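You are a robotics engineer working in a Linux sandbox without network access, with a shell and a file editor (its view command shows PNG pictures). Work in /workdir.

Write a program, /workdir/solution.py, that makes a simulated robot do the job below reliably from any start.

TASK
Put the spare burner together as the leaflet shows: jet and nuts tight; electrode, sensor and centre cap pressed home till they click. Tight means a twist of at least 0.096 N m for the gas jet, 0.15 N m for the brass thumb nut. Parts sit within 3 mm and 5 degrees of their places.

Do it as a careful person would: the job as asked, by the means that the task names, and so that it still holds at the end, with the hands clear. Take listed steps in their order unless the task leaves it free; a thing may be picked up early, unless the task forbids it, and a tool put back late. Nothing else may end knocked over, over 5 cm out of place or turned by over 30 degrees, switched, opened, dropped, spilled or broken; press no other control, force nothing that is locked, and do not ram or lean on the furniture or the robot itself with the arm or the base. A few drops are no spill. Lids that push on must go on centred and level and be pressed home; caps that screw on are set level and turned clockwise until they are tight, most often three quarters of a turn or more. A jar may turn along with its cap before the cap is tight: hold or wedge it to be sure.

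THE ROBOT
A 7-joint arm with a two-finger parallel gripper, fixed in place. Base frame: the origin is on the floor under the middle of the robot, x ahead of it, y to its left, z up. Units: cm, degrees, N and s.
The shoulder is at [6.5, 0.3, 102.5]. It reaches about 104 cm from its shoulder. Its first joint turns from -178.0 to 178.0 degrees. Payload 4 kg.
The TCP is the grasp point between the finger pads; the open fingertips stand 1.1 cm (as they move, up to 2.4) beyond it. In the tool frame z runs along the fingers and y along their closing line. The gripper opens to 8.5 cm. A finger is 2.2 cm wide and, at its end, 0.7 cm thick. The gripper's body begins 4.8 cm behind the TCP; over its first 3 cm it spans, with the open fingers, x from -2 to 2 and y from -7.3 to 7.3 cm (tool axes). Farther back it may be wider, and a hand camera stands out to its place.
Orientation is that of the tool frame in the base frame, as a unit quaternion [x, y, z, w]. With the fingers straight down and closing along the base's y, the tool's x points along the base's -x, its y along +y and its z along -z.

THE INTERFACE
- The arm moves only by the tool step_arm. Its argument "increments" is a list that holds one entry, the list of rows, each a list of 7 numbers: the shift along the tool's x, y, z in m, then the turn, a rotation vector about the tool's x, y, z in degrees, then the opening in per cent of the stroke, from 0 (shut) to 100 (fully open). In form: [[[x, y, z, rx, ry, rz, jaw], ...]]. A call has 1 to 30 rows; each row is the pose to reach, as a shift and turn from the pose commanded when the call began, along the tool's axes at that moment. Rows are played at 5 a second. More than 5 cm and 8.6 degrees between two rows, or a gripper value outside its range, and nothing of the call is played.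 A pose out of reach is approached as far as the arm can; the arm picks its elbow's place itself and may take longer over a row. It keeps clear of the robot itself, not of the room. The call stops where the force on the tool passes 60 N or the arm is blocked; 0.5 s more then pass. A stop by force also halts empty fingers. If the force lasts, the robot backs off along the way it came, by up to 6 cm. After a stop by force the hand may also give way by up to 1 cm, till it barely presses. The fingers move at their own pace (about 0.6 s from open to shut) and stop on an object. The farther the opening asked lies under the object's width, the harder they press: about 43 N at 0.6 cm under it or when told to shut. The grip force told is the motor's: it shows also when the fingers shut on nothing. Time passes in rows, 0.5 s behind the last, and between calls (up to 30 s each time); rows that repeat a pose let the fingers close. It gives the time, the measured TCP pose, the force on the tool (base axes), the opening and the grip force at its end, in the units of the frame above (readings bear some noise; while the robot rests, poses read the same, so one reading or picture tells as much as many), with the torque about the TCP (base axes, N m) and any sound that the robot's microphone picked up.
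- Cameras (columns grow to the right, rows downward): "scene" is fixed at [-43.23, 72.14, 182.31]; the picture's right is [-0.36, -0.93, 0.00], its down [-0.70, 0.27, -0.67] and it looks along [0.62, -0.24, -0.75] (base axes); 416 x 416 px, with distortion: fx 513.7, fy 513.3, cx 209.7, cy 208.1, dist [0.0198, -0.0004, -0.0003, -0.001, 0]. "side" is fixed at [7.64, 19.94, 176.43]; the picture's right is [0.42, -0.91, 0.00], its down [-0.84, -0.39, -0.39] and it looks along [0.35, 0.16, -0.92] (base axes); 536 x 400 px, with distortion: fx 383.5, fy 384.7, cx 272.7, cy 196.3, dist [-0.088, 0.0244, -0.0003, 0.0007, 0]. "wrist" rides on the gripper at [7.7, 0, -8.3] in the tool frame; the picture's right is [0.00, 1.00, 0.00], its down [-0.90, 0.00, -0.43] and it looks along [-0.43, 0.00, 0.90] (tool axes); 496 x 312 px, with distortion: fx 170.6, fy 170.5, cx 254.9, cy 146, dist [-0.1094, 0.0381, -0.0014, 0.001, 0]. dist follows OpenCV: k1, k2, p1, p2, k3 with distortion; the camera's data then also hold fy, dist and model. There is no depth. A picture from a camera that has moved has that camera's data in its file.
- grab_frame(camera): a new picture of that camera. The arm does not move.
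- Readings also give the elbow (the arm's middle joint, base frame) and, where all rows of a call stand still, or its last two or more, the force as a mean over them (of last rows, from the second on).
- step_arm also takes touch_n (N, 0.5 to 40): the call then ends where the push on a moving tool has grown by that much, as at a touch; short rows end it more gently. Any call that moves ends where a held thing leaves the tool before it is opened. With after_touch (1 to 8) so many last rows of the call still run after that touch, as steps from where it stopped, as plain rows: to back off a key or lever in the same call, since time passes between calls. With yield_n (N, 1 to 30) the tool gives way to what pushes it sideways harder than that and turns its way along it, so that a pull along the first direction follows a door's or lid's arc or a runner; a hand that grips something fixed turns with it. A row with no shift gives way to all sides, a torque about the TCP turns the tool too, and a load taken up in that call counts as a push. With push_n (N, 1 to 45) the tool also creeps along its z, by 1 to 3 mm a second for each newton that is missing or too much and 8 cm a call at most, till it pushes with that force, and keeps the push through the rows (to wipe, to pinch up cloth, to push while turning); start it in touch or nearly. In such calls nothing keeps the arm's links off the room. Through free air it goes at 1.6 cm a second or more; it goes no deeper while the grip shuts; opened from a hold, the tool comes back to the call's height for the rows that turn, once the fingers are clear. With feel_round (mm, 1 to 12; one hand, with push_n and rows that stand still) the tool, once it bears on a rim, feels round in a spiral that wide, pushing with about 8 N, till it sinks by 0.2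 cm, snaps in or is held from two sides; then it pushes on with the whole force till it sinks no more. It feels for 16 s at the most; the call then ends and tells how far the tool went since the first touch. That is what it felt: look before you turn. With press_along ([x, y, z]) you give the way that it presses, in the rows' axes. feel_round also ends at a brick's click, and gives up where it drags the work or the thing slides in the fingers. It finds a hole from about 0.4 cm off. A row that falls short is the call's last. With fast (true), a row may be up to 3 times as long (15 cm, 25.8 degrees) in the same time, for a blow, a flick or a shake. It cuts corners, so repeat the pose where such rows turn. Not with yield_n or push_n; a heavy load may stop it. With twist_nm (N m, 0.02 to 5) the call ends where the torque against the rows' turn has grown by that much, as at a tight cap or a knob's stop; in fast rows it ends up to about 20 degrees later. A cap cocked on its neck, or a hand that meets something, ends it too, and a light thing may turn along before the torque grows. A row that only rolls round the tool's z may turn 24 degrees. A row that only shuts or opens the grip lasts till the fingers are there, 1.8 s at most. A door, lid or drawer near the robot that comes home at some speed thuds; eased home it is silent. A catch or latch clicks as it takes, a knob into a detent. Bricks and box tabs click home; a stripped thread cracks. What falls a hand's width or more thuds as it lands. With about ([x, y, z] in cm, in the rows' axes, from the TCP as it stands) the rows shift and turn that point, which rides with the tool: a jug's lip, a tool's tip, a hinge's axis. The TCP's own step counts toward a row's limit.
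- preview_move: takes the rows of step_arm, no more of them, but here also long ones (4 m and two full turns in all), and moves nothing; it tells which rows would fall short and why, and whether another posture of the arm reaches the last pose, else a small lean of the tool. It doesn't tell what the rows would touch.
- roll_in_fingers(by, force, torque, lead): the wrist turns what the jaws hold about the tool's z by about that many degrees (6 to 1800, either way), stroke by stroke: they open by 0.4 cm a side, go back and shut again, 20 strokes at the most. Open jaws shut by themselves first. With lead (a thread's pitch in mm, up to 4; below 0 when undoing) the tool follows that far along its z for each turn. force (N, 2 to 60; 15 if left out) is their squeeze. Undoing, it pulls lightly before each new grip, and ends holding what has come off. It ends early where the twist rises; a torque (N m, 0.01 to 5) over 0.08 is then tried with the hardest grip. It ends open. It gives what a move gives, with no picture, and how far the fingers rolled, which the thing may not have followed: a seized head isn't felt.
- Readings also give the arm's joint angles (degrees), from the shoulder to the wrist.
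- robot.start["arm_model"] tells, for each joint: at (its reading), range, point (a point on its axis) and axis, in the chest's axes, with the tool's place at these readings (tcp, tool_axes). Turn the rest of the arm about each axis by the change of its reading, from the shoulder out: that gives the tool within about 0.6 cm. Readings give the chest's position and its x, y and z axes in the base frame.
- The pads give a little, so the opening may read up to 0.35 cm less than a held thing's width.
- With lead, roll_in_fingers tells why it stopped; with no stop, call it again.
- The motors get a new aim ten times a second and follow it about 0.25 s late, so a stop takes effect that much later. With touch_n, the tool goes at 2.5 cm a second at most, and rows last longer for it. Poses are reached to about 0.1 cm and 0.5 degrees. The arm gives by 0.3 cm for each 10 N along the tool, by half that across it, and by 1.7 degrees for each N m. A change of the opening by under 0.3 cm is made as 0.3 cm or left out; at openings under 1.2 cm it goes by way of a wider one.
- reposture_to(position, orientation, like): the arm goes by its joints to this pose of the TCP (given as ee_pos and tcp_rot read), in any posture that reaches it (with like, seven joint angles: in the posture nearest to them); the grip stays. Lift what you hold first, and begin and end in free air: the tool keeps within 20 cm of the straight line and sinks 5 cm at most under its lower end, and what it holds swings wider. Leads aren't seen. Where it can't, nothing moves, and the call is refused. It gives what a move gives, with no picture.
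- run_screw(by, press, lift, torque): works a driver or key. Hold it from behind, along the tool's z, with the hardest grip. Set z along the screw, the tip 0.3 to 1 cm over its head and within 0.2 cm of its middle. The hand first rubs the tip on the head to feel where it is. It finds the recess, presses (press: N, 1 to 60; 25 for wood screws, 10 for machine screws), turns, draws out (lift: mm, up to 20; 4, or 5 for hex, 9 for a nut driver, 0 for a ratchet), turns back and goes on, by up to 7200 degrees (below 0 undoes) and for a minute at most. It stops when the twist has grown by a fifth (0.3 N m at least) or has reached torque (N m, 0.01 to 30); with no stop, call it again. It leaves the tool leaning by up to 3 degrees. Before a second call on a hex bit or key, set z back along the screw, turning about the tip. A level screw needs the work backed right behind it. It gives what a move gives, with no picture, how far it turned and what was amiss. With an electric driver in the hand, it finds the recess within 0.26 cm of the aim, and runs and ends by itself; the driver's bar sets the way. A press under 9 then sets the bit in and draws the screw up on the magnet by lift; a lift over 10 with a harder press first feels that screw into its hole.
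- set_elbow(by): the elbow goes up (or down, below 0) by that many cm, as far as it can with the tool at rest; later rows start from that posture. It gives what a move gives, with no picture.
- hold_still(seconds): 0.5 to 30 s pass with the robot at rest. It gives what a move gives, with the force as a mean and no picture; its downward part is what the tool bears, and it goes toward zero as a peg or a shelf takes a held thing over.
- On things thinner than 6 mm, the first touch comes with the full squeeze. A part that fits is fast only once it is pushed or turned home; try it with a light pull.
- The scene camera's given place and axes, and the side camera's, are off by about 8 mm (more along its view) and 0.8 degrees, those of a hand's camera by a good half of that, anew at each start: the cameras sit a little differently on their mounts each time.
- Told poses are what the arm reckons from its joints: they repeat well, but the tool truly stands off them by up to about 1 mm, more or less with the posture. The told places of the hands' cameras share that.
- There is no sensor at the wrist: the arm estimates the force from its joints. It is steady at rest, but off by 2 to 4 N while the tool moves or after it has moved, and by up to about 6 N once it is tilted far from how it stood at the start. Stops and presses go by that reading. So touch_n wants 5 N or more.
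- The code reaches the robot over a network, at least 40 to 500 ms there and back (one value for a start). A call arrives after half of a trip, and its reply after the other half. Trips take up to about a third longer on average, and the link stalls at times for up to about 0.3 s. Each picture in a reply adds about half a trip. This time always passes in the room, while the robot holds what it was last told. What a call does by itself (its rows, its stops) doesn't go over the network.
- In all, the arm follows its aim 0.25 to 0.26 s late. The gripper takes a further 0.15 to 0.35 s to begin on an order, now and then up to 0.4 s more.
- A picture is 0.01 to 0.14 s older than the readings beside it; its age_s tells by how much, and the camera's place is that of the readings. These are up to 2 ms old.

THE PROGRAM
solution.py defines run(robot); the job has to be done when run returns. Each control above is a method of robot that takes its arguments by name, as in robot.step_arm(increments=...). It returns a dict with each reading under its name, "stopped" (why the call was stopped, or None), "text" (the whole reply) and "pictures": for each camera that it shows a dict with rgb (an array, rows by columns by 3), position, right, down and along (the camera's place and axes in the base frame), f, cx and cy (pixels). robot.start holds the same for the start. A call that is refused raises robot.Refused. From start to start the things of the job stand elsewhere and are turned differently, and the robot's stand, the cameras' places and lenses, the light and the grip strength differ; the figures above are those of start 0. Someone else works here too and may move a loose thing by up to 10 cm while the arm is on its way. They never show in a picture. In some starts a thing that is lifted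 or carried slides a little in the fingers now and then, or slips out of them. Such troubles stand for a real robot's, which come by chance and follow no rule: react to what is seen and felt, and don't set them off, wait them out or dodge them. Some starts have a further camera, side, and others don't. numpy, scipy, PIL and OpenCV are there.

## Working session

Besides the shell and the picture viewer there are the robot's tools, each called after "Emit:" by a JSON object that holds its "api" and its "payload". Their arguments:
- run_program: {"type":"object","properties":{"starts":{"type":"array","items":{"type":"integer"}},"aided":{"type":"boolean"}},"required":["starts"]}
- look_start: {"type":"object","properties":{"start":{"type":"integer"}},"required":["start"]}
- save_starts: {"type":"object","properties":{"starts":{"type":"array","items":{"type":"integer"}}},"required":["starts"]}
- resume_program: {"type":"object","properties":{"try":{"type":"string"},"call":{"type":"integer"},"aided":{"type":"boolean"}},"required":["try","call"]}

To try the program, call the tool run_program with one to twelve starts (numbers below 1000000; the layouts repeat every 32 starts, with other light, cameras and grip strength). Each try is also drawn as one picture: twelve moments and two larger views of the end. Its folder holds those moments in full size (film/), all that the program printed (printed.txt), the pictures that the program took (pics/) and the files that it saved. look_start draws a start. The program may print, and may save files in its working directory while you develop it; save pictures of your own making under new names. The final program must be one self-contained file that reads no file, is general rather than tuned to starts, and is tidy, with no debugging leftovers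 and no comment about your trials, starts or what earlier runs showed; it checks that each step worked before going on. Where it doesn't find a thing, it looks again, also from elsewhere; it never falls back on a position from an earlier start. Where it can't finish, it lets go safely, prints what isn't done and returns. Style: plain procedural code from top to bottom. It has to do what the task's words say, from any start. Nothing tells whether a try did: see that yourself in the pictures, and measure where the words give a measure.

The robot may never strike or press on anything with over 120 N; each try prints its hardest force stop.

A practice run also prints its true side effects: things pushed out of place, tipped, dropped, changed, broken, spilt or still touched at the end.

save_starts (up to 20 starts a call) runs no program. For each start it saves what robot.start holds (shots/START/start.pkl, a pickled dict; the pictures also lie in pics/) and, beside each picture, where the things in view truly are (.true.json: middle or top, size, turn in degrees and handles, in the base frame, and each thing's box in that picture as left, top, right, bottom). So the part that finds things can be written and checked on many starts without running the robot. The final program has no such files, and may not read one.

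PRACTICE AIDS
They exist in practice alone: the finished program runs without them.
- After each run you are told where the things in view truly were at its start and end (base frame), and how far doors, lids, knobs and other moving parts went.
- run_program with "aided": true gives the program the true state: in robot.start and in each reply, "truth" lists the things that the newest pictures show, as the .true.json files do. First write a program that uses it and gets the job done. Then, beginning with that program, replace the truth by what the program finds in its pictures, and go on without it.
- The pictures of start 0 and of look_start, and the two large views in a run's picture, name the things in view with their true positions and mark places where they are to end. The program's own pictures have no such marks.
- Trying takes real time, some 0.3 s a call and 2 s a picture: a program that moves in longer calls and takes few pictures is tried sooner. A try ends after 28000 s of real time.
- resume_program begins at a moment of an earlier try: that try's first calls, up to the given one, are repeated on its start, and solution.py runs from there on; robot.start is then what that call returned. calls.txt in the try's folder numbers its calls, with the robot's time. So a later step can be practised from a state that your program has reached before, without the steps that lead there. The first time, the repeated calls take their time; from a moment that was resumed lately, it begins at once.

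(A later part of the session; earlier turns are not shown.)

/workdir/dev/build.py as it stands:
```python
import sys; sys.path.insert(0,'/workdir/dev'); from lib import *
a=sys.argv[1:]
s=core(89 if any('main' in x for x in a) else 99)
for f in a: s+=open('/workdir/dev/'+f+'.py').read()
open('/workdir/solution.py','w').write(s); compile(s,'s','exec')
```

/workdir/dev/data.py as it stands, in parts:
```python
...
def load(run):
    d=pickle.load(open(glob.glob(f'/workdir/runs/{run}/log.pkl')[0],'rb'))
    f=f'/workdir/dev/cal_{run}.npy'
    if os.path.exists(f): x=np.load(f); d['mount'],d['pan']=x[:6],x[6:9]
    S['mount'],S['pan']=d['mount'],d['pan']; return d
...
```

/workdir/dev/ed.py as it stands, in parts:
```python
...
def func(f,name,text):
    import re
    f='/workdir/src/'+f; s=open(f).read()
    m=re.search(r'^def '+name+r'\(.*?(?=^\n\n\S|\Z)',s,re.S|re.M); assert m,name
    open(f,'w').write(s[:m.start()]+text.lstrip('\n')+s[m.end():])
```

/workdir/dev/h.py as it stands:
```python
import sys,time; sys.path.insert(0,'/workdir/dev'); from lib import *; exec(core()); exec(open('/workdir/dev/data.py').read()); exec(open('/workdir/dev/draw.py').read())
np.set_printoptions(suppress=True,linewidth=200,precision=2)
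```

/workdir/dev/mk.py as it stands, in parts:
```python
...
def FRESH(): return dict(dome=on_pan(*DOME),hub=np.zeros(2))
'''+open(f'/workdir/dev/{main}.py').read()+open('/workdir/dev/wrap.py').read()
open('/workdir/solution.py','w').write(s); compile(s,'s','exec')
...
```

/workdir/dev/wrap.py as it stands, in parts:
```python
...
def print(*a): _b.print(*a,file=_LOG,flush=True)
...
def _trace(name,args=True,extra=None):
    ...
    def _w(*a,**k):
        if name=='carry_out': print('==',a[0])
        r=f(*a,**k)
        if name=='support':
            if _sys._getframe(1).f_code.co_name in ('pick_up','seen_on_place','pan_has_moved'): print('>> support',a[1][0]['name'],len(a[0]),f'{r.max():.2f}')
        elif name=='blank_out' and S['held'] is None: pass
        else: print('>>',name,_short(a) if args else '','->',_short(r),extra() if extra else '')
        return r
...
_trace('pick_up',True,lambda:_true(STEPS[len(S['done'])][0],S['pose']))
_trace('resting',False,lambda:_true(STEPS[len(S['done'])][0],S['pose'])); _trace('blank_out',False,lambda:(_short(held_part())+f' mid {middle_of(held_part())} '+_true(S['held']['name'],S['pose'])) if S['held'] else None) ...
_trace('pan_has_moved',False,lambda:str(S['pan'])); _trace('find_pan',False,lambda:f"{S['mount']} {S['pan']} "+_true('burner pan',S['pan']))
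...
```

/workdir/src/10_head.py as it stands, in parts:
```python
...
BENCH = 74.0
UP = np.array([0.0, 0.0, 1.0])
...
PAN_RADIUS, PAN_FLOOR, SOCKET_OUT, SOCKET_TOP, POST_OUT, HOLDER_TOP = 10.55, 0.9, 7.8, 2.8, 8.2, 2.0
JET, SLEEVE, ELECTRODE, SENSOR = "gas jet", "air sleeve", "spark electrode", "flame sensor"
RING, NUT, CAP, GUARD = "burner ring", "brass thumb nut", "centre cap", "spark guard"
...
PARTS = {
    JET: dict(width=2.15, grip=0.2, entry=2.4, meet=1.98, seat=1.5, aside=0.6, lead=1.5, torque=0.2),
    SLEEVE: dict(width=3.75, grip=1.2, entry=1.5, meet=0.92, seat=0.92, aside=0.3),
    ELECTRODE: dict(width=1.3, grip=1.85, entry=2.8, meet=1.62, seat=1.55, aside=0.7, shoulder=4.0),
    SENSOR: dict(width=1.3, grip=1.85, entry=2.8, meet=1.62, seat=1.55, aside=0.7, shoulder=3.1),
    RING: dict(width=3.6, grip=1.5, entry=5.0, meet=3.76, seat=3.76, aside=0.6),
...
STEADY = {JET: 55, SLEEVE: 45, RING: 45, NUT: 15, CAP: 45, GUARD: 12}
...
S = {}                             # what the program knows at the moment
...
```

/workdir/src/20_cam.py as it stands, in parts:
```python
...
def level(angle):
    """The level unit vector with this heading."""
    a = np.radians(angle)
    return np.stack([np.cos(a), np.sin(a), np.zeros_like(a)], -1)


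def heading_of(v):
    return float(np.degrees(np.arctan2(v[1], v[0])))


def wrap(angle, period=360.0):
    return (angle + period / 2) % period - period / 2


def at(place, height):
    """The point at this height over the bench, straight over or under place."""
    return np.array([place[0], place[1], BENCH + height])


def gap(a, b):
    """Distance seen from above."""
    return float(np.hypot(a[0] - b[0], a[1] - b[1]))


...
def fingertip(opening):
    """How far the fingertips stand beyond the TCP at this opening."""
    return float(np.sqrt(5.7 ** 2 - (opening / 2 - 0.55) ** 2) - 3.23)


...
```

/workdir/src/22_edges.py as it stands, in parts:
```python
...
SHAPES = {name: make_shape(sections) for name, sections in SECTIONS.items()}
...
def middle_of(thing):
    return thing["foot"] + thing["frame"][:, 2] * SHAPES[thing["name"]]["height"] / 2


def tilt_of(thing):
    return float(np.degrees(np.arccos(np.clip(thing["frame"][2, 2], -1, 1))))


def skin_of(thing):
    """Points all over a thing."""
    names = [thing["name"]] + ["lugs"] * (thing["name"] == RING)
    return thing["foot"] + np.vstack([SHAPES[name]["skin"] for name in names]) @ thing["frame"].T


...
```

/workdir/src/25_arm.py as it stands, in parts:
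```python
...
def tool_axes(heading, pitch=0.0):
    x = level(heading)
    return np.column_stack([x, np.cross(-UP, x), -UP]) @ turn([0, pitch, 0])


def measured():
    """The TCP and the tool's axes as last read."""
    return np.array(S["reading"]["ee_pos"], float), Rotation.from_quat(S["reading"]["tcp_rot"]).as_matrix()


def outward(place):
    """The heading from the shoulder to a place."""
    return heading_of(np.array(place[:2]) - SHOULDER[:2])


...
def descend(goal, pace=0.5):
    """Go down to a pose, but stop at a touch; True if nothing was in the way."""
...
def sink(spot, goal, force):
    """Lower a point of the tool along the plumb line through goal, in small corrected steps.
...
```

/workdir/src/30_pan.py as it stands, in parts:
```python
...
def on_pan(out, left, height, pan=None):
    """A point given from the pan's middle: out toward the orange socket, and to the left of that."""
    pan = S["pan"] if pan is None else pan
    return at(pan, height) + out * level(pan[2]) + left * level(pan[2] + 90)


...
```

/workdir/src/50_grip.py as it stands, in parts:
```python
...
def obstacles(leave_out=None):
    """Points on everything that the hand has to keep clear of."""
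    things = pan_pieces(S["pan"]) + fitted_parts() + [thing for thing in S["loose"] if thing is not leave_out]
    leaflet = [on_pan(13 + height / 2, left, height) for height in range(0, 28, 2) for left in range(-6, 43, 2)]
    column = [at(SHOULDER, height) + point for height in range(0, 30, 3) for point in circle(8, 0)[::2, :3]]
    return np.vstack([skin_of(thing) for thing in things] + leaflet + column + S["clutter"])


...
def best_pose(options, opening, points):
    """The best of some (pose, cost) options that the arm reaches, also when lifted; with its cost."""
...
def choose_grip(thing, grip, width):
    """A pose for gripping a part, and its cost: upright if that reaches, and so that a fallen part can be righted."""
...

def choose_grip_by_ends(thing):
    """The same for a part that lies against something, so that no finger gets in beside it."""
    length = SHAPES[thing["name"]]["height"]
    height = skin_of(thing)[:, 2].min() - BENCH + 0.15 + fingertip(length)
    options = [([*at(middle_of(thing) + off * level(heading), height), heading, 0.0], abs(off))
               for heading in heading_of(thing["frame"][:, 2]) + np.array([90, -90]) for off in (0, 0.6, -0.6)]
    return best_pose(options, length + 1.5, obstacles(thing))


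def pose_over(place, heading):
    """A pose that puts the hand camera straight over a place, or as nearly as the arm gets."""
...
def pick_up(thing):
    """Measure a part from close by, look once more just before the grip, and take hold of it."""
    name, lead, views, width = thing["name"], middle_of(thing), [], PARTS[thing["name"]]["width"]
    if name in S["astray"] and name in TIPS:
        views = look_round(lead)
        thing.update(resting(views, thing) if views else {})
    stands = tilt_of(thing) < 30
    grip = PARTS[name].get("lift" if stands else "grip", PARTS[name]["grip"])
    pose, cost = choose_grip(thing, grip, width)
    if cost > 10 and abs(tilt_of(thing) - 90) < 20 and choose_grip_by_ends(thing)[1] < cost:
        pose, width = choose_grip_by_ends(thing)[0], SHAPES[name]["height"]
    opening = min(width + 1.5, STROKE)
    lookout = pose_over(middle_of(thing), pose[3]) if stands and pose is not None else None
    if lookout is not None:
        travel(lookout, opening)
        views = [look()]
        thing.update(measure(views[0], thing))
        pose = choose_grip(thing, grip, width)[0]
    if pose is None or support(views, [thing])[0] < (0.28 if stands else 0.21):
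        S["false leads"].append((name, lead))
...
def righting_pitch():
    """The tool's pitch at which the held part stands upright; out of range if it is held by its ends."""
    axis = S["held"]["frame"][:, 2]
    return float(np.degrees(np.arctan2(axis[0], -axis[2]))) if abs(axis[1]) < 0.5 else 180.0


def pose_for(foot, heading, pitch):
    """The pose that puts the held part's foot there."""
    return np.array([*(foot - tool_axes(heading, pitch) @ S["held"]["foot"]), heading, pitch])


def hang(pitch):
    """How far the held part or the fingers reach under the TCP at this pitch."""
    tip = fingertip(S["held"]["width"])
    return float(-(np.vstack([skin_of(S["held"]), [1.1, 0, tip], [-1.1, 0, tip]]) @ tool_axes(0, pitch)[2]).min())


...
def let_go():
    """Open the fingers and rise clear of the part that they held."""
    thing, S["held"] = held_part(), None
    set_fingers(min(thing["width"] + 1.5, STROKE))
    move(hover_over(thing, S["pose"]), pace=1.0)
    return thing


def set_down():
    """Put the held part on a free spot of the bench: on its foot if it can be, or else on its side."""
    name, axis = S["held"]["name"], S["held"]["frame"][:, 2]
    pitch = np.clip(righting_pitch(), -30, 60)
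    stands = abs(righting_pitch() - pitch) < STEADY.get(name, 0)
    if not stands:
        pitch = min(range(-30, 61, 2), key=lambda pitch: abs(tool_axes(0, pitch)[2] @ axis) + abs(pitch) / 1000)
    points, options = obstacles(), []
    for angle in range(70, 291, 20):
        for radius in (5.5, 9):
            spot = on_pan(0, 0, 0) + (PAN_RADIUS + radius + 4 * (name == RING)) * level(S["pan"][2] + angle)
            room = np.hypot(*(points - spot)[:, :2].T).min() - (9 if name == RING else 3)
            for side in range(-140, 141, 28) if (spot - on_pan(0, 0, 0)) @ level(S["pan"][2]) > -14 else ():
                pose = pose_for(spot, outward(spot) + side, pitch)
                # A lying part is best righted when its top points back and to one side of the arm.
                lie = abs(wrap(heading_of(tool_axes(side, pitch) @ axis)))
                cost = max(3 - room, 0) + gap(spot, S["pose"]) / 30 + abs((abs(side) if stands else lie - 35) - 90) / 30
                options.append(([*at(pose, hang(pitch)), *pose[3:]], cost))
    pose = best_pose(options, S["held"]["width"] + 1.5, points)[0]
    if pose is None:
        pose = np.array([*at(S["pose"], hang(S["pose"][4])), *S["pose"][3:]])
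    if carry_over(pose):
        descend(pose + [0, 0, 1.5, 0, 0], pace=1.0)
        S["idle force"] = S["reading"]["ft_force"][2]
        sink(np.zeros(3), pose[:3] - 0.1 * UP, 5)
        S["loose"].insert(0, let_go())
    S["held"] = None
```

Emit:
{"api": "run_program", "payload": {"starts": [35,38,39,41,44,46,48,49,50,51,55,58], "aided": true}}

```text
start 35: the program ran to its end; ended at 1473 s after 910 calls; force stops 0; side effects: none; picture: runs/025_start35/film.png
truly, at the start (base frame, cm): air sleeve middle [44.3, -12.1, 75.4], turned -156.0 degrees; burner ring middle [53.3, 32.1, 75.5], turned -19.0 degrees; spark guard middle [69.7, -2.6, 77.1], turned -22.0 degrees; gas jet middle [31.7, 1.8, 74.9], turned 71.0 degrees; centre cap middle [34.0, -13.5, 74.7], turned 31.0 degrees; spark electrode middle [62.4, -8.0, 77.0], turned -77.0 degrees; flame sensor middle [63.7, -13.4, 77.1], turned -77.0 degrees; brass thumb nut middle [34.5, -4.6, 75.1], turned 175.0 degrees; brass thumb nut middle [37.1, 30.4, 75.1], turned 155.0 degrees; probe holder middle [63.1, -10.7, 75.0], turned -77.0 degrees; burner pan middle [51.7, 9.7, 76.5], turned -90.0 degrees
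truly, at the end (base frame, cm): air sleeve middle [39.8, -8.6, 75.4], turned -151.0 degrees; burner ring middle [53.3, 32.1, 75.5], turned -19.0 degrees; spark guard middle [43.9, 9.7, 78.0], turned -4.0 degrees; gas jet middle [42.5, 0.1, 74.9], turned 61.0 degrees; centre cap middle [34.0, -13.5, 74.7], turned 31.0 degrees; spark electrode middle [43.9, 9.7, 78.0], turned 134.0 degrees; flame sensor middle [63.7, -13.4, 77.1], turned -77.0 degrees; brass thumb nut middle [38.7, 5.6, 75.1], turned -40.0 degrees; brass thumb nut middle [51.7, 17.9, 79.8], turned 128.0 degrees; burner pan middle [51.7, 9.7, 76.5], turned -90.0 degrees; probe holder middle [63.0, -10.7, 75.0], turned -77.0 degrees; burner leaflet middle [75.6, 27.7, 87.3], turned -90.0 degrees

start 38: the program ran to its end; ended at 1080 s after 761 calls; force stops 0; side effects: none; picture: runs/025_start38/film.png
truly, at the start (base frame, cm): air sleeve middle [40.0, 28.0, 75.4], turned 76.0 degrees; burner ring middle [14.7, 64.1, 75.5], turned 51.0 degrees; spark guard middle [51.3, 51.3, 77.1], turned -153.0 degrees; gas jet middle [5.3, 45.0, 74.9], turned 83.0 degrees; centre cap middle [34.4, 20.7, 74.7], turned -56.0 degrees; spark electrode middle [48.0, 41.6, 77.0], turned -63.0 degrees; flame sensor middle [50.5, 36.6, 77.1], turned -63.0 degrees; brass thumb nut middle [8.7, 40.1, 75.1], turned 165.0 degrees; brass thumb nut middle [7.3, 49.3, 75.1], turned -4.0 degrees; burner pan middle [29.7, 48.4, 76.5], turned -45.0 degrees; lamp board middle [-9.5, 76.3, 74.8], turned -45.0 degrees
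truly, at the end (base frame, cm): air sleeve middle [40.0, 28.0, 75.4], turned 76.0 degrees; burner ring middle [14.7, 64.1, 75.5], turned 51.0 degrees; spark guard middle [24.3, 42.9, 78.0], turned -166.0 degrees; gas jet middle [29.7, 48.4, 76.9], turned -165.0 degrees; centre cap middle [34.4, 20.6, 74.7], turned -56.0 degrees; spark electrode middle [24.2, 42.9, 78.0], turned 134.0 degrees; flame sensor middle [50.6, 36.6, 77.1], turned -63.0 degrees; brass thumb nut middle [24.0, 54.2, 79.8], turned 150.0 degrees; brass thumb nut middle [7.3, 49.3, 75.1], turned -1.0 degrees; burner pan middle [29.7, 48.4, 76.5], turned -45.0 degrees; probe holder middle [49.3, 39.1, 75.0], turned -63.0 degrees; burner leaflet middle [33.9, 78.0, 87.3], turned -45.0 degrees

start 39: the program ran to its end; ended at 746 s after 533 calls; force stops 0; side effects: none; picture: runs/025_start39/film.png
truly, at the start (base frame, cm): air sleeve middle [47.3, 29.7, 75.4], turned 134.0 degrees; burner ring middle [20.0, 68.5, 75.5], turned 44.0 degrees; spark guard middle [33.4, 26.5, 77.1], turned 43.0 degrees; gas jet middle [10.8, 52.4, 74.9], turned -18.0 degrees; centre cap middle [65.2, 47.6, 74.7], turned -13.0 degrees; spark electrode middle [52.8, 47.4, 77.0], turned -58.0 degrees; flame sensor middle [55.8, 42.7, 77.1], turned -58.0 degrees; brass thumb nut middle [13.2, 45.1, 75.1], turned -159.0 degrees; brass thumb nut middle [16.4, 52.1, 75.1], turned -158.0 degrees; burner pan middle [34.7, 53.4, 76.5], turned -45.0 degrees; probe holder middle [54.3, 45.1, 75.0], turned -58.0 degrees
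truly, at the end (base frame, cm): air sleeve middle [34.7, 53.4, 76.3], turned 58.0 degrees; burner ring middle [12.0, 73.2, 75.5], turned 35.0 degrees; spark guard middle [29.2, 47.9, 78.0], turned 42.0 degrees; gas jet middle [10.8, 52.4, 74.9], turned -18.0 degrees; centre cap middle [65.2, 47.6, 74.7], turned -13.0 degrees; spark electrode middle [52.8, 47.4, 77.0], turned -58.0 degrees; flame sensor middle [40.2, 58.9, 78.1], turned 79.0 degrees; brass thumb nut middle [28.9, 59.2, 79.8], turned -176.0 degrees; brass thumb nut middle [19.7, 52.6, 75.2], turned 133.0 degrees; burner pan middle [34.7, 53.4, 76.5], turned -45.0 degrees; probe holder middle [54.3, 45.1, 75.0], turned -58.0 degrees; burner leaflet middle [38.9, 83.0, 87.3], turned -45.0 degrees

start 41: the program ran to its end; ended at 851 s after 646 calls; force stops 0; side effects: none; picture: runs/025_start41/film.png
truly, at the start (base frame, cm): air sleeve middle [55.1, 24.1, 75.4], turned 179.0 degrees; burner ring middle [33.1, 58.8, 75.5], turned 44.0 degrees; spark guard middle [47.0, 19.9, 77.1], turned 129.0 degrees; gas jet middle [37.4, 26.7, 74.9], turned -56.0 degrees; centre cap middle [56.8, 13.3, 74.7], turned -120.0 degrees; spark electrode middle [73.3, 39.5, 77.0], turned -72.0 degrees; flame sensor middle [75.0, 34.2, 77.1], turned -72.0 degrees; brass thumb nut middle [29.7, 43.0, 75.1], turned -165.0 degrees; brass thumb nut middle [21.5, 40.0, 75.1], turned -100.0 degrees
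truly, at the end (base frame, cm): air sleeve middle [55.1, 24.1, 75.4], turned 179.0 degrees; burner ring middle [33.1, 58.8, 75.5], turned 44.0 degrees; spark guard middle [44.2, 37.9, 78.0], turned 102.0 degrees; gas jet middle [49.7, 43.4, 76.9], turned -60.0 degrees; centre cap middle [56.8, 13.3, 74.7], turned -120.0 degrees; spark electrode middle [44.2, 37.9, 78.0], turned -129.0 degrees; flame sensor middle [75.0, 34.2, 77.1], turned -72.0 degrees; brass thumb nut middle [36.5, 44.8, 75.1], turned -161.0 degrees; brass thumb nut middle [43.9, 49.2, 79.8], turned -130.0 degrees; burner pan middle [49.7, 43.4, 76.5], turned -45.0 degrees; probe holder middle [74.2, 36.9, 75.0], turned -72.0 degrees; burner leaflet middle [53.9, 73.0, 87.3], turned -45.0 degrees

start 44: the program ran to its end; ended at 616 s after 473 calls; force stops 0; side effects: none; picture: runs/025_start44/film.png
truly, at the start (base frame, cm): air sleeve middle [66.7, 26.0, 75.4], turned -152.0 degrees; burner ring middle [25.0, 57.2, 75.5], turned 76.0 degrees; spark guard middle [52.4, 17.7, 77.1], turned 38.0 degrees; gas jet middle [45.1, 24.2, 74.9], turned -51.0 degrees; centre cap middle [34.9, 23.5, 74.7], turned 148.0 degrees; spark electrode middle [67.7, 45.7, 77.0], turned -47.0 degrees; flame sensor middle [71.5, 41.7, 77.1], turned -47.0 degrees; brass thumb nut middle [12.8, 44.2, 75.1], turned -3.0 degrees; brass thumb nut middle [25.7, 40.2, 75.1], turned 27.0 degrees; burner pan middle [44.7, 43.4, 76.5], turned -45.0 degrees; lamp board middle [5.5, 71.3, 74.8], turned -45.0 degrees
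truly, at the end (base frame, cm): air sleeve middle [66.7, 26.0, 75.4], turned -152.0 degrees; burner ring middle [25.0, 57.2, 75.5], turned 76.0 degrees; spark guard middle [39.2, 37.9, 78.0], turned 40.0 degrees; gas jet middle [44.7, 43.4, 76.9], turned -60.0 degrees; centre cap middle [34.9, 23.5, 74.7], turned 148.0 degrees; spark electrode middle [67.7, 45.7, 77.0], turned -46.0 degrees; flame sensor middle [50.2, 48.9, 78.1], turned -3.0 degrees; brass thumb nut middle [38.9, 49.2, 79.8], turned -6.0 degrees; brass thumb nut middle [31.5, 42.8, 75.1], turned 32.0 degrees; burner pan middle [44.7, 43.4, 76.5], turned -45.0 degrees; probe holder middle [69.6, 43.7, 75.0], turned -47.0 degrees; burner leaflet middle [48.9, 73.0, 87.3], turned -45.0 degrees

start 46: the program ran to its end; ended at 756 s after 536 calls; force stops 0; side effects: none; picture: runs/025_start46/film.png
truly, at the start (base frame, cm): air sleeve middle [52.9, 13.7, 75.4], turned 27.0 degrees; burner ring middle [27.2, 52.0, 75.5], turned 57.0 degrees; spark guard middle [39.9, 15.2, 77.1], turned -91.0 degrees; gas jet middle [47.3, 10.0, 74.9], turned -32.0 degrees; centre cap middle [66.5, 24.6, 74.7], turned -178.0 degrees; spark electrode middle [65.6, 33.7, 77.0], turned -15.0 degrees; flame sensor middle [71.0, 32.3, 77.1], turned -15.0 degrees; brass thumb nut middle [46.5, 17.3, 75.1], turned 132.0 degrees; brass thumb nut middle [26.1, 30.6, 75.1], turned 54.0 degrees; burner pan middle [44.7, 38.4, 76.5], turned -45.0 degrees
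truly, at the end (base frame, cm): air sleeve middle [52.9, 13.7, 75.4], turned 27.0 degrees; burner ring middle [27.2, 52.0, 75.5], turned 57.0 degrees; spark guard middle [39.1, 32.9, 78.0], turned -73.0 degrees; gas jet middle [44.7, 38.4, 76.9], turned -30.0 degrees; centre cap middle [66.5, 24.6, 74.7], turned -178.0 degrees; flame sensor middle [70.9, 32.3, 77.1], turned -14.0 degrees; brass thumb nut middle [49.0, 22.4, 75.2], turned -20.0 degrees; brass thumb nut middle [38.8, 44.1, 79.8], turned 57.0 degrees; burner pan middle [44.7, 38.4, 76.5], turned -45.0 degrees; probe holder middle [68.2, 32.9, 75.0], turned -14.0 degrees; burner leaflet middle [48.9, 68.0, 87.3], turned -45.0 degrees

start 48: the program ran to its end; ended at 800 s after 579 calls; force stops 0; side effects: none; picture: runs/025_start48/film.png
truly, at the start (base frame, cm): air sleeve middle [39.6, 21.7, 75.4], turned 63.0 degrees; burner ring middle [19.1, 67.5, 75.5], turned 49.0 degrees; spark guard middle [40.7, 28.9, 77.1], turned -110.0 degrees; gas jet middle [29.7, 32.8, 74.9], turned 145.0 degrees; centre cap middle [55.9, 56.1, 74.7], turned -59.0 degrees; spark electrode middle [54.9, 47.4, 77.0], turned -52.0 degrees; flame sensor middle [58.3, 43.0, 77.1], turned -52.0 degrees; brass thumb nut middle [2.6, 57.2, 75.1], turned -58.0 degrees; brass thumb nut middle [14.7, 53.4, 75.1], turned 101.0 degrees; burner pan middle [34.7, 53.4, 76.5], turned -45.0 degrees; probe holder middle [56.6, 45.2, 75.0], turned -52.0 degrees
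truly, at the end (base frame, cm): air sleeve middle [34.7, 53.4, 76.3], turned -12.0 degrees; burner ring middle [19.1, 67.5, 75.5], turned 49.0 degrees; spark guard middle [29.2, 47.8, 78.0], turned -17.0 degrees; gas jet middle [29.7, 32.8, 74.9], turned 145.0 degrees; centre cap middle [55.9, 56.1, 74.7], turned -59.0 degrees; spark electrode middle [29.2, 47.9, 78.0], turned 74.0 degrees; flame sensor middle [58.3, 43.0, 77.1], turned -52.0 degrees; brass thumb nut middle [28.9, 59.2, 79.8], turned -61.0 degrees; brass thumb nut middle [22.7, 53.6, 75.2], turned 33.0 degrees; burner pan middle [34.7, 53.4, 76.5], turned -45.0 degrees; probe holder middle [56.6, 45.2, 75.0], turned -52.0 degrees; burner leaflet middle [38.9, 83.0, 87.3], turned -45.0 degrees

start 49: the program ran to its end; ended at 1461 s after 982 calls; force stops 0; side effects: none; picture: runs/025_start49/film.png
truly, at the start (base frame, cm): air sleeve middle [63.4, 28.4, 75.4], turned 11.0 degrees; burner ring middle [31.1, 59.6, 75.5], turned 50.0 degrees; spark guard middle [61.0, 22.4, 77.1], turned 87.0 degrees; gas jet middle [30.3, 39.4, 74.9], turned 172.0 degrees; centre cap middle [54.0, 20.5, 74.7], turned -119.0 degrees; spark electrode middle [67.2, 40.0, 77.0], turned -12.0 degrees; flame sensor middle [72.7, 38.8, 77.1], turned -12.0 degrees; brass thumb nut middle [24.8, 44.8, 75.1], turned -47.0 degrees; brass thumb nut middle [46.3, 29.0, 75.1], turned 44.0 degrees
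truly, at the end (base frame, cm): air sleeve middle [57.9, 30.7, 75.4], turned -72.0 degrees; burner ring middle [31.1, 59.6, 75.5], turned 50.0 degrees; spark guard middle [44.1, 42.8, 78.0], turned 75.0 degrees; gas jet middle [30.3, 39.4, 74.9], turned 172.0 degrees; centre cap middle [54.0, 20.5, 74.7], turned -119.0 degrees; spark electrode middle [67.2, 40.0, 77.0], turned -12.0 degrees; flame sensor middle [55.2, 53.9, 78.1], turned -102.0 degrees; brass thumb nut middle [43.9, 54.1, 79.8], turned -68.0 degrees; brass thumb nut middle [47.8, 36.5, 75.2], turned -1.0 degrees; burner pan middle [49.7, 48.4, 76.5], turned -45.0 degrees; probe holder middle [69.9, 39.4, 75.0], turned -12.0 degrees; burner leaflet middle [53.9, 78.0, 87.3], turned -45.0 degrees

start 50: the program ran to its end; ended at 839 s after 622 calls; force stops 0; side effects: none; picture: runs/025_start50/film.png
truly, at the start (base frame, cm): air sleeve middle [60.1, 44.2, 75.4], turned -151.0 degrees; burner ring middle [25.4, 69.2, 75.5], turned 42.0 degrees; spark guard middle [52.9, 38.4, 77.1], turned -48.0 degrees; gas jet middle [34.4, 34.5, 74.9], turned -39.0 degrees; centre cap middle [41.1, 26.0, 74.7], turned 47.0 degrees; spark electrode middle [60.8, 56.0, 77.0], turned -47.0 degrees; flame sensor middle [64.6, 51.9, 77.1], turned -47.0 degrees; brass thumb nut middle [21.2, 49.0, 75.1], turned 47.0 degrees; brass thumb nut middle [28.9, 33.2, 75.1], turned -31.0 degrees
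truly, at the end (base frame, cm): air sleeve middle [39.7, 53.4, 76.3], turned -174.0 degrees; burner ring middle [25.4, 69.2, 75.5], turned 42.0 degrees; spark guard middle [34.2, 47.9, 78.0], turned 46.0 degrees; gas jet middle [34.4, 34.5, 74.9], turned -39.0 degrees; centre cap middle [41.1, 26.0, 74.7], turned 47.0 degrees; spark electrode middle [34.2, 47.9, 78.0], turned -41.0 degrees; flame sensor middle [64.6, 51.9, 77.1], turned -47.0 degrees; brass thumb nut middle [21.2, 48.9, 75.1], turned 48.0 degrees; brass thumb nut middle [33.9, 59.2, 79.8], turned -28.0 degrees; burner pan middle [39.7, 53.4, 76.5], turned -45.0 degrees; probe holder middle [62.7, 53.9, 75.0], turned -47.0 degrees; burner leaflet middle [43.9, 83.0, 87.3], turned -45.0 degrees

start 51: the program ran to its end; ended at 720 s after 491 calls; force stops 0; side effects: none; picture: runs/025_start51/film.png
truly, at the start (base frame, cm): air sleeve middle [44.9, -18.6, 75.4], turned -133.0 degrees; burner ring middle [49.7, 26.1, 75.5], turned 0.0 degrees; spark guard middle [41.3, -10.2, 77.1], turned -68.0 degrees; gas jet middle [51.5, -16.3, 74.9], turned -135.0 degrees; centre cap middle [33.7, -15.7, 74.7], turned 162.0 degrees; spark electrode middle [62.9, -10.9, 77.0], turned -89.0 degrees; flame sensor middle [63.0, -16.5, 77.1], turned -89.0 degrees; brass thumb nut middle [29.8, -2.3, 75.1], turned 127.0 degrees; brass thumb nut middle [27.1, 19.6, 75.1], turned -116.0 degrees
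truly, at the end (base frame, cm): air sleeve middle [48.2, 6.1, 76.3], turned 123.0 degrees; burner ring middle [49.7, 26.1, 75.5], turned 0.0 degrees; spark guard middle [40.4, 6.2, 78.0], turned -54.0 degrees; gas jet middle [51.5, -16.3, 74.9], turned -135.0 degrees; centre cap middle [33.7, -15.7, 74.7], turned 162.0 degrees; spark electrode middle [62.9, -10.9, 77.0], turned -89.0 degrees; flame sensor middle [56.0, 6.1, 78.1], turned -123.0 degrees; brass thumb nut middle [36.3, 1.0, 75.2], turned 25.0 degrees; brass thumb nut middle [48.2, 14.3, 79.8], turned -142.0 degrees; burner pan middle [48.2, 6.1, 76.5], turned -90.0 degrees; probe holder middle [63.0, -13.7, 75.0], turned -89.0 degrees; burner leaflet middle [72.0, 24.1, 87.3], turned -90.0 degrees

start 55: the program ran to its end; ended at 1041 s after 749 calls; force stops 0; side effects: none; picture: runs/025_start55/film.png
truly, at the start (base frame, cm): air sleeve middle [65.9, -18.2, 75.4], turned -6.0 degrees; burner ring middle [49.7, 27.5, 75.5], turned 1.0 degrees; spark guard middle [38.9, -21.2, 77.1], turned -19.0 degrees; gas jet middle [32.4, -6.8, 74.9], turned 138.0 degrees; centre cap middle [31.4, -14.9, 74.7], turned 124.0 degrees; spark electrode middle [56.7, -10.6, 77.0], turned -90.0 degrees; flame sensor middle [56.7, -16.2, 77.1], turned -90.0 degrees; brass thumb nut middle [36.5, 36.7, 75.1], turned 96.0 degrees; brass thumb nut middle [30.4, 23.3, 75.1], turned 37.0 degrees; burner leaflet middle [71.9, 23.1, 87.3], turned -96.0 degrees; burner pan middle [48.2, 6.1, 76.5], turned -90.0 degrees; lamp board middle [40.2, 53.6, 74.8], turned -90.0 degrees; pink filter middle [54.7, 53.6, 74.6], turned -90.0 degrees
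truly, at the end (base frame, cm): air sleeve middle [48.1, 6.2, 76.3], turned -66.0 degrees; burner ring middle [49.7, 27.5, 75.5], turned 1.0 degrees; spark guard middle [40.4, 6.2, 78.0], turned -6.0 degrees; gas jet middle [32.4, -6.8, 74.9], turned 138.0 degrees; centre cap middle [31.4, -14.9, 74.7], turned 124.0 degrees; spark electrode middle [56.7, -10.6, 77.0], turned -90.0 degrees; flame sensor middle [46.2, -14.9, 74.6], turned -52.0 degrees; brass thumb nut middle [48.1, 14.3, 79.8], turned 82.0 degrees; brass thumb nut middle [40.0, 16.4, 75.1], turned 24.0 degrees; burner pan middle [48.1, 6.1, 76.5], turned -90.0 degrees; probe holder middle [56.7, -13.4, 75.0], turned -90.0 degrees; burner leaflet middle [71.9, 23.1, 87.3], turned -96.0 degrees

start 58: the program ran to its end; ended at 978 s after 637 calls; force stops 0; side effects: none; picture: runs/025_start58/film.png
truly, at the start (base frame, cm): air sleeve middle [34.3, 25.4, 75.4], turned 2.0 degrees; burner ring middle [26.7, 63.6, 75.5], turned 45.0 degrees; spark guard middle [46.9, 17.0, 77.1], turned -112.0 degrees; gas jet middle [13.6, 48.5, 74.9], turned 168.0 degrees; centre cap middle [49.4, 27.9, 74.7], turned 132.0 degrees; spark electrode middle [58.5, 42.9, 77.0], turned -52.0 degrees; flame sensor middle [61.9, 38.5, 77.1], turned -52.0 degrees; brass thumb nut middle [20.9, 45.4, 75.1], turned -22.0 degrees; brass thumb nut middle [39.5, 22.2, 75.1], turned 103.0 degrees; probe holder middle [60.2, 40.7, 75.0], turned -52.0 degrees; burner pan middle [39.7, 48.4, 76.5], turned -45.0 degrees
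truly, at the end (base frame, cm): air sleeve middle [34.3, 25.4, 75.4], turned 2.0 degrees; burner ring middle [26.7, 63.6, 75.5], turned 45.0 degrees; spark guard middle [34.2, 42.9, 78.0], turned -177.0 degrees; gas jet middle [39.7, 48.4, 76.9], turned 135.0 degrees; centre cap middle [49.4, 27.9, 74.7], turned 132.0 degrees; spark electrode middle [58.5, 42.9, 77.0], turned -52.0 degrees; flame sensor middle [45.2, 53.9, 78.1], turned -157.0 degrees; brass thumb nut middle [21.0, 45.4, 75.1], turned -23.0 degrees; brass thumb nut middle [33.9, 54.2, 79.8], turned 102.0 degrees; burner pan middle [39.7, 48.4, 76.5], turned -45.0 degrees; probe holder middle [60.2, 40.7, 75.0], turned -52.0 degrees; burner leaflet middle [44.1, 75.1, 87.3], turned -48.0 degrees
```

```bash
cd /workdir; python3 dev/s.py 025 | sed 's/ lean[^ ]*//g; s/carry_over! //g; s/pick_up!/PU!/g'
```

```text
025_start35 tall |jet S DROP-wall S rest132 close_on! PU! S rest132 close_on! PU! S rest132 close_on! PU! S rest132 close_on! PU! S rest132 close_on! PU! S rest132 close_on! PU! S rest132 close_on! PU! 
      Stopped the gas jet couldn't be fetched and fitted |sleeve |electrode DROP-wall S rest90 ends ends noplace set_down rest90 f3 p1 |sensor |ring |nut DROP-wall rest0 f1 |nut |cap |guard DROP-str S rest0 f2 OK 1473.3
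025_start38 tall |jet S DROP-wall S rest132 noplace set_down rest0 SLIP S rest0 f4 |sleeve |electrode DROP-wall S rest90 ends ends noplace set_down rest90 f3 tall p1 |sensor |ring |nut DROP-str rest0 f1 |nut |cap |guard DROP-str S rest90 ends noplace set_down rest90 noplace set_down rest0 f4 OK 1080.0
025_start39 tall |jet |sleeve S DROP-wall S rest0 f2 |electrode |sensor DROP-wall S rest90 ends ends noplace set_down rest90 f3 p1 |ring |nut DROP-wall rest0 f1 |nut |cap |guard DROP-wall S rest0 f2 OK 746.1
025_start41 tall |jet S DROP-str S rest0 f1 |sleeve |electrode DROP-wall S rest90 ends ends noplace set_down rest90 f3 p1 |sensor |ring |nut DROP-wall rest0 f1 |nut |cap |guard DROP-wall S rest90 ends ends noplace set_down rest90 noplace set_down rest0 f4 OK 851.4
025_start44 tall |jet S DROP-str S rest0 f2 |sleeve |electrode |sensor DROP-wall S f2 p2 |ring |nut DROP-wall rest0 f1 |nut |cap |guard DROP-str S rest0 f2 OK 615.7
025_start46 tall |jet S DROP-wall S rest132 noplace set_down rest0 f2 |sleeve |electrode DROP-str S rest0 f2 p1 |sensor |ring |nut DROP-wall rest0 f1 |nut |cap |guard DROP-wall S rest0 f2 OK 756.3
025_start48 tall |jet |sleeve S DROP-wall S rest0 f2 |electrode DROP-wall S rest90 noplace set_down rest90 f3 p1 |sensor |ring |nut DROP-wall rest0 f1 |nut |cap |guard DROP-str S rest90 noplace set_down rest0 f3 OK 799.5
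025_start49 tall |jet |sleeve S DROP-str S rest90 PU! S rest90 PU! S rest90 ends ends PU! S rest90 PU! S rest90 PU! S rest90 ends ends noplace set_down rest90 noplace set_down 
      Stopped the air sleeve couldn't be fetched and fitted |electrode |sensor DROP-wall S rest90 ends ends noplace set_down rest90 f3 p1 |ring |nut DROP-wall rest0 f1 |nut |cap |guard DROP-wall S rest90 ends ends noplace set_down rest90 noplace set_down rest0 f4 OK 1460.8
025_start50 tall |jet |sleeve S DROP-wall S rest0 f2 |electrode DROP-str S f2 p1 |sensor |ring |nut DROP-str rest0 PU! S rest0 f1 |nut |cap |guard DROP-str S rest90 noplace set_down rest90 noplace set_down rest0 f5 OK 839.0
025_start51 tall |jet |sleeve S DROP-wall S rest0 f2 |electrode |sensor DROP-str S rest0 f2 p2 |ring |nut DROP-wall rest0 f1 |nut |cap |guard DROP-str S rest0 f2 OK 719.7
025_start55 tall |jet |sleeve S DROP-wall S rest0 f2 |electrode |sensor DROP-wall S rest90 ends ends noplace set_down rest90 noplace set_down rest90 noplace set_down rest90 noplace set_down rest90 noplace set_down rest90 noplace set_down rest90 noplace set_down 
      Stopped the flame sensor couldn't be fetched and fitted |ring |nut DROP-wall rest0 f1 |nut |cap |guard DROP-str S rest0 f2 OK 1041.2
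025_start58 tall |jet S DROP-str S rest0 f1 |sleeve |electrode |sensor DROP-wall S rest90 f2 p1 |ring |nut DROP-str rest0 f1 |nut |cap |guard DROP-wall S rest90 ends ends noplace set_down rest90 ends ends noplace set_down rest90 noplace set_down rest0 f5 OK 977.6
```

```bash
cd /workdir; f(){ awk -v a="$2" '/^==/{f=index($0,a)} f' runs/025_start$1/log.txt | grep '^>>\|@' | grep -v 'support pan\|pan_has\|survey\|carry_over  -> True\|close_on  -> True\|sink\|set_down' | grep -v "^     " | cut -c1-170 | sed 's/spark //g; s/flame //g; s/air //g' | sed -n "$3"; echo; }; f 55 sensor 17,30p; f 49 sleeve 9,36p;  f 50 guard 9,22p
```

```text
>> resting  -> sensor@[ 47.53 -12.63  74.65] ax[-0.84 -0.54  0.  ] yaw-147.0 TRUE [45.5, -13.9, 74.7] yaw -59.0 tilt 90
>> choose_grip  -> [[ 45.56 -13.91  76.62  32.97   0.  ], 5.17] 
>> support sensor 4 0.36
>> support sensor 1 0.38
>> pick_up [sensor@[ 47.53 -12.63  74.65] ax[-0.84 -0.54  0.  ] yaw-147.0] -> True TRUE [45.5, -13.9, 74.6] yaw -58.0 tilt 90
>> choose_placing  -> [None, inf] 
>> resting  -> sensor@[ 48.11 -13.42  74.65] ax[-0.82 -0.58  0.  ] yaw-144.7 TRUE [46.2, -14.9, 74.6] yaw -52.0 tilt 90
>> choose_grip  -> [[ 46.19 -14.77  76.62  35.33   0.  ], 5.17] 
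>> support sensor 4 0.35
>> support sensor 1 0.37
>> pick_up [sensor@[ 48.11 -13.42  74.65] ax[-0.82 -0.58  0.  ] yaw-144.7] -> True TRUE [46.2, -14.8, 74.6] yaw -56.0 tilt 90
>> choose_placing  -> [None, inf] 
>> resting  -> sensor@[ 48.02 -13.44  74.65] ax[-0.81 -0.58  0.  ] yaw-144.6 TRUE [46.1, -14.9, 74.6] yaw -52.0 tilt 90
>> choose_grip  -> [[ 46.1  -14.8   76.62  35.44   0.  ], 5.17] 

>> resting  -> sleeve@[36.73 46.18 75.9 ] ax[0.99 0.13 0.  ] yaw7.4 TRUE [64.1, 26.1, 75.9] yaw 19.0 tilt 90
>> choose_grip  -> [[ 38.97  46.47  77.67   7.44 -30.  ], 0.67] 
>> support sleeve 4 0.17
>> pick_up [sleeve@[36.73 46.18 75.9 ] ax[0.99 0.13 0.  ] yaw7.4 s0.31] -> False TRUE [64.1, 26.1, 75.9] yaw 19.0 tilt 90
>> resting  -> sleeve@[ 4.71 49.13 75.9 ] ax[0.5  0.86 0.  ] yaw59.7 TRUE [64.1, 26.1, 75.9] yaw 19.0 tilt 90
>> choose_grip  -> [[  5.85  51.09  77.67  59.73 -30.  ], 0.37] 
>> support sleeve 4 0.13
>> pick_up [sleeve@[ 4.71 49.13 75.9 ] ax[0.5  0.86 0.  ] yaw59.7 s0.35] -> False TRUE [64.1, 26.1, 75.9] yaw 19.0 tilt 90
>> resting  -> sleeve@[63.7  27.36 75.9 ] ax[ 0.31 -0.95  0.  ] yaw-72.1 TRUE [64.1, 26.1, 75.9] yaw 19.0 tilt 90
>> choose_grip  -> [[ 64.4   25.21  77.67 -72.06 -30.  ], 14.20] 
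>> choose_grip_by_ends  -> [[64.13 26.03 76.56 17.94  0.  ], 0.49] 
>> choose_grip_by_ends  -> [[64.13 26.03 76.56 17.94  0.  ], 0.49] 
>> support sleeve 4 0.45
>> support sleeve 1 -0.00
>> pick_up [sleeve@[63.7  27.36 75.9 ] ax[ 0.31 -0.95  0.  ] yaw-72.1 s0.34] -> False TRUE [67.3, 35.2, 75.9] yaw 107.0 tilt 90
>> resting  -> sleeve@[37.09 45.   75.9 ] ax[0.98 0.2  0.  ] yaw11.3 TRUE [67.3, 35.2, 75.9] yaw 107.0 tilt 90
>> choose_grip  -> [[ 39.    45.38  77.74  11.31 -20.  ], 1.64] 
>> support sleeve 4 0.20
>> pick_up [sleeve@[37.09 45.   75.9 ] ax[0.98 0.2  0.  ] yaw11.3 s0.30] -> False TRUE [67.3, 35.2, 75.9] yaw 107.0 tilt 90
>> resting  -> sleeve@[ 5.32 50.23 75.9 ] ax[0.51 0.86 0.  ] yaw59.1 TRUE [67.3, 35.2, 75.9] yaw 107.0 tilt 90
>> choose_grip  -> [[  6.48  52.17  77.67  59.14 -30.  ], 0.37] 
>> support sleeve 4 0.13
>> pick_up [sleeve@[ 5.32 50.23 75.9 ] ax[0.51 0.86 0.  ] yaw59.1 s0.33] -> False TRUE [67.3, 35.2, 75.9] yaw 107.0 tilt 90
>> resting  -> sleeve@[65.94 34.79 75.9 ] ax[0.96 0.28 0.  ] yaw16.4 TRUE [67.3, 35.2, 75.9] yaw 107.0 tilt 90
>> choose_grip  -> [[67.34 35.2  77.74 16.36 20.  ], 16.59] 
>> choose_grip_by_ends  -> [[ 67.28  35.19  76.56 106.36   0.  ], 0.72] 
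>> choose_grip_by_ends  -> [[ 67.28  35.19  76.56 106.36   0.  ], 0.72] 
>> support sleeve 4 0.45

>> resting  -> guard@[53.01 38.49 75.42] ax[0.76 0.64 0.  ] yaw40.1 TRUE [55.4, 40.6, 75.5] yaw -50.0 tilt 90
>> choose_grip  -> [[56.83 41.71 77.32 40.1   0.  ], 5.26] 
>> support guard 4 0.48
>> support guard 1 0.49
>> pick_up [guard@[53.01 38.49 75.42] ax[0.76 0.64 0.  ] yaw40.1 s0.40] -> True TRUE [55.4, 40.6, 75.5] yaw -50.0 tilt 90
>> choose_placing  -> [None, inf] 
>> resting  -> guard@[57.51 45.21 75.42] ax[-0.9   0.44  0.  ] yaw153.8 TRUE [54.6, 46.7, 75.5] yaw 64.0 tilt 90
>> choose_grip  -> [[ 52.48  47.68  77.26 153.83 -30.  ], 0.80] 
>> support guard 4 0.49
>> support guard 1 0.54
>> pick_up [guard@[57.51 45.21 75.42] ax[-0.9   0.44  0.  ] yaw153.8] -> True TRUE [54.6, 46.7, 75.4] yaw 64.0 tilt 90
>> choose_placing  -> [None, inf] 
>> resting  -> guard@[53.43 39.47 74.  ] ax[0. 0. 1.] yaw0.3 TRUE [53.4, 39.6, 77.1] yaw 46.0 tilt 0
>> choose_grip  -> [[53.43 39.47 80.9  90.26  0.  ], 0.17] 
```

```bash
cd /workdir; cat > dev/t.py <<'E'
import sys; sys.path.insert(0,'/workdir/dev'); from ed import *
func('50_grip.py','choose_grip_by_ends','''
def choose_grip_by_ends(thing):
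    """The same, and the width, for a part that lies against something so that no finger gets in beside it."""
    skin, along = skin_of(thing), heading_of(thing["frame"][:, 2])
    length = np.ptp(skin @ level(along))
    height = skin[:, 2].min() - BENCH + 0.15 + fingertip(length)
    options = [([*at(middle_of(thing) + off * level(heading), height), heading, 0.0], abs(off))
               for heading in (along + 90, along - 90) for off in (0, 0.6, -0.6)]
    return *best_pose(options, length + 1.5, obstacles(thing)), length
''')
sub('50_grip.py','''    if cost > 10 and abs(tilt_of(thing) - 90) < 20 and choose_grip_by_ends(thing)[1] < cost:
        pose, width = choose_grip_by_ends(thing)[0], SHAPES[name]["height"]
''','''    if cost > 10 and 70 < tilt_of(thing) < 150:
        pose, cost, width = min((pose, cost, width), choose_grip_by_ends(thing), key=lambda option: option[1])
''')
func('50_grip.py','held_part','''
def held_part(pose=None):
    """The held part in the room: as it is now, or with the hand at a pose."""
    tcp, axes = measured() if pose is None else (pose[:3], tool_axes(*pose[3:]))
    return {**S["held"], "foot": tcp + axes @ S["held"]["foot"], "frame": axes @ S["held"]["frame"]}
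''')
func('50_grip.py','set_down','''
def set_down():
    """Put the held part on a free spot of the bench: on its foot if it can be, or else so that it can be righted."""
    name, axis = S["held"]["name"], S["held"]["frame"][:, 2]
    pitch = np.clip(righting_pitch(), -30, 60)
    stands = abs(righting_pitch() - pitch) < STEADY.get(name, 0)
    if not stands:
        pitch = min(range(-30, 61, 2), key=lambda pitch: abs(tool_axes(0, pitch)[2] @ axis) + abs(pitch) / 1000)
    spots = [on_pan(0, 0, 0) + (PAN_RADIUS + distance + 4 * (name == RING)) * level(S["pan"][2] + angle)
             for angle in range(70, 291, 20) for distance in (5.5, 9)]
    points, options = obstacles(), []
    for spot in [spot for spot in spots if (spot - on_pan(0, 0, 0)) @ level(S["pan"][2]) > -14]:
        room = np.hypot(*(points - spot)[:, :2].T).min() - (9 if name == RING else 3)
        for side in range(-135, 136, 45):
            pose = pose_for(spot, outward(spot) + side, pitch)
            pose[2] = BENCH + hang(pitch)
            cost = max(3 - room, 0) + gap(spot, S["pose"]) / 30 + abs(abs(side) - 90) / 60
            if not stands:
                cost += min(choose_grip(held_part(pose), PARTS[name]["grip"], PARTS[name]["width"])[1], 9)
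            options.append((pose, cost))
    pose = best_pose(options, S["held"]["width"] + 1.5, points)[0]
    if pose is None:
        pose = np.array([*at(S["pose"], hang(S["pose"][4])), *S["pose"][3:]])
    if carry_over(pose):
        descend(pose + [0, 0, 1.5, 0, 0], pace=1.0)
        S["idle force"] = S["reading"]["ft_force"][2]
        sink(np.zeros(3), pose[:3] - 0.1 * UP, 5)
        S["loose"].insert(0, let_go())
    S["held"] = None
''')
sub('/workdir/dev/wrap.py',"        elif name=='blank_out' and","        elif name=='choose_grip' and _sys._getframe(1).f_code.co_name=='set_down': pass\n        elif name=='blank_out' and")
E
python3 dev/t.py; cat > dev/t.py <<'E'
exec(open('/workdir/dev/h.py').read())
L=pickle.load(open('/workdir/runs/025_start55/log.pkl','rb'))
p=[p for p in L['pics'] if p['tag']=='pick_up' and len(p['state']['done'])==1][-1]
S.update(p['state']); th=[t for t in S['loose'] if t['name']==SENSOR][0]
pose=choose_grip(th,1.85,1.3)[0]; ax=tool_axes(*pose[3:]); S['held']={**th,'foot':(th['foot']-pose[:3])@ax,'frame':ax.T@th['frame'],'width':1.3}; S['pose']=pose
S['loose']=[t for t in S['loose'] if t is not th]
def carry_over(pose): print(pose,choose_grip(held_part(pose),1.85,1.3)); return False
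t=time.time(); set_down(); print(time.time()-t)
E
python3 dev/t.py; python3 dev/build.py wrap
```

```text
[ 47.35 -15.67  76.62  71.72   0.  ] (array([  47.15,  -16.28,   76.84, -108.28,  -30.  ]), np.float64(0.4620371870958011))
1.2752766609191895
```

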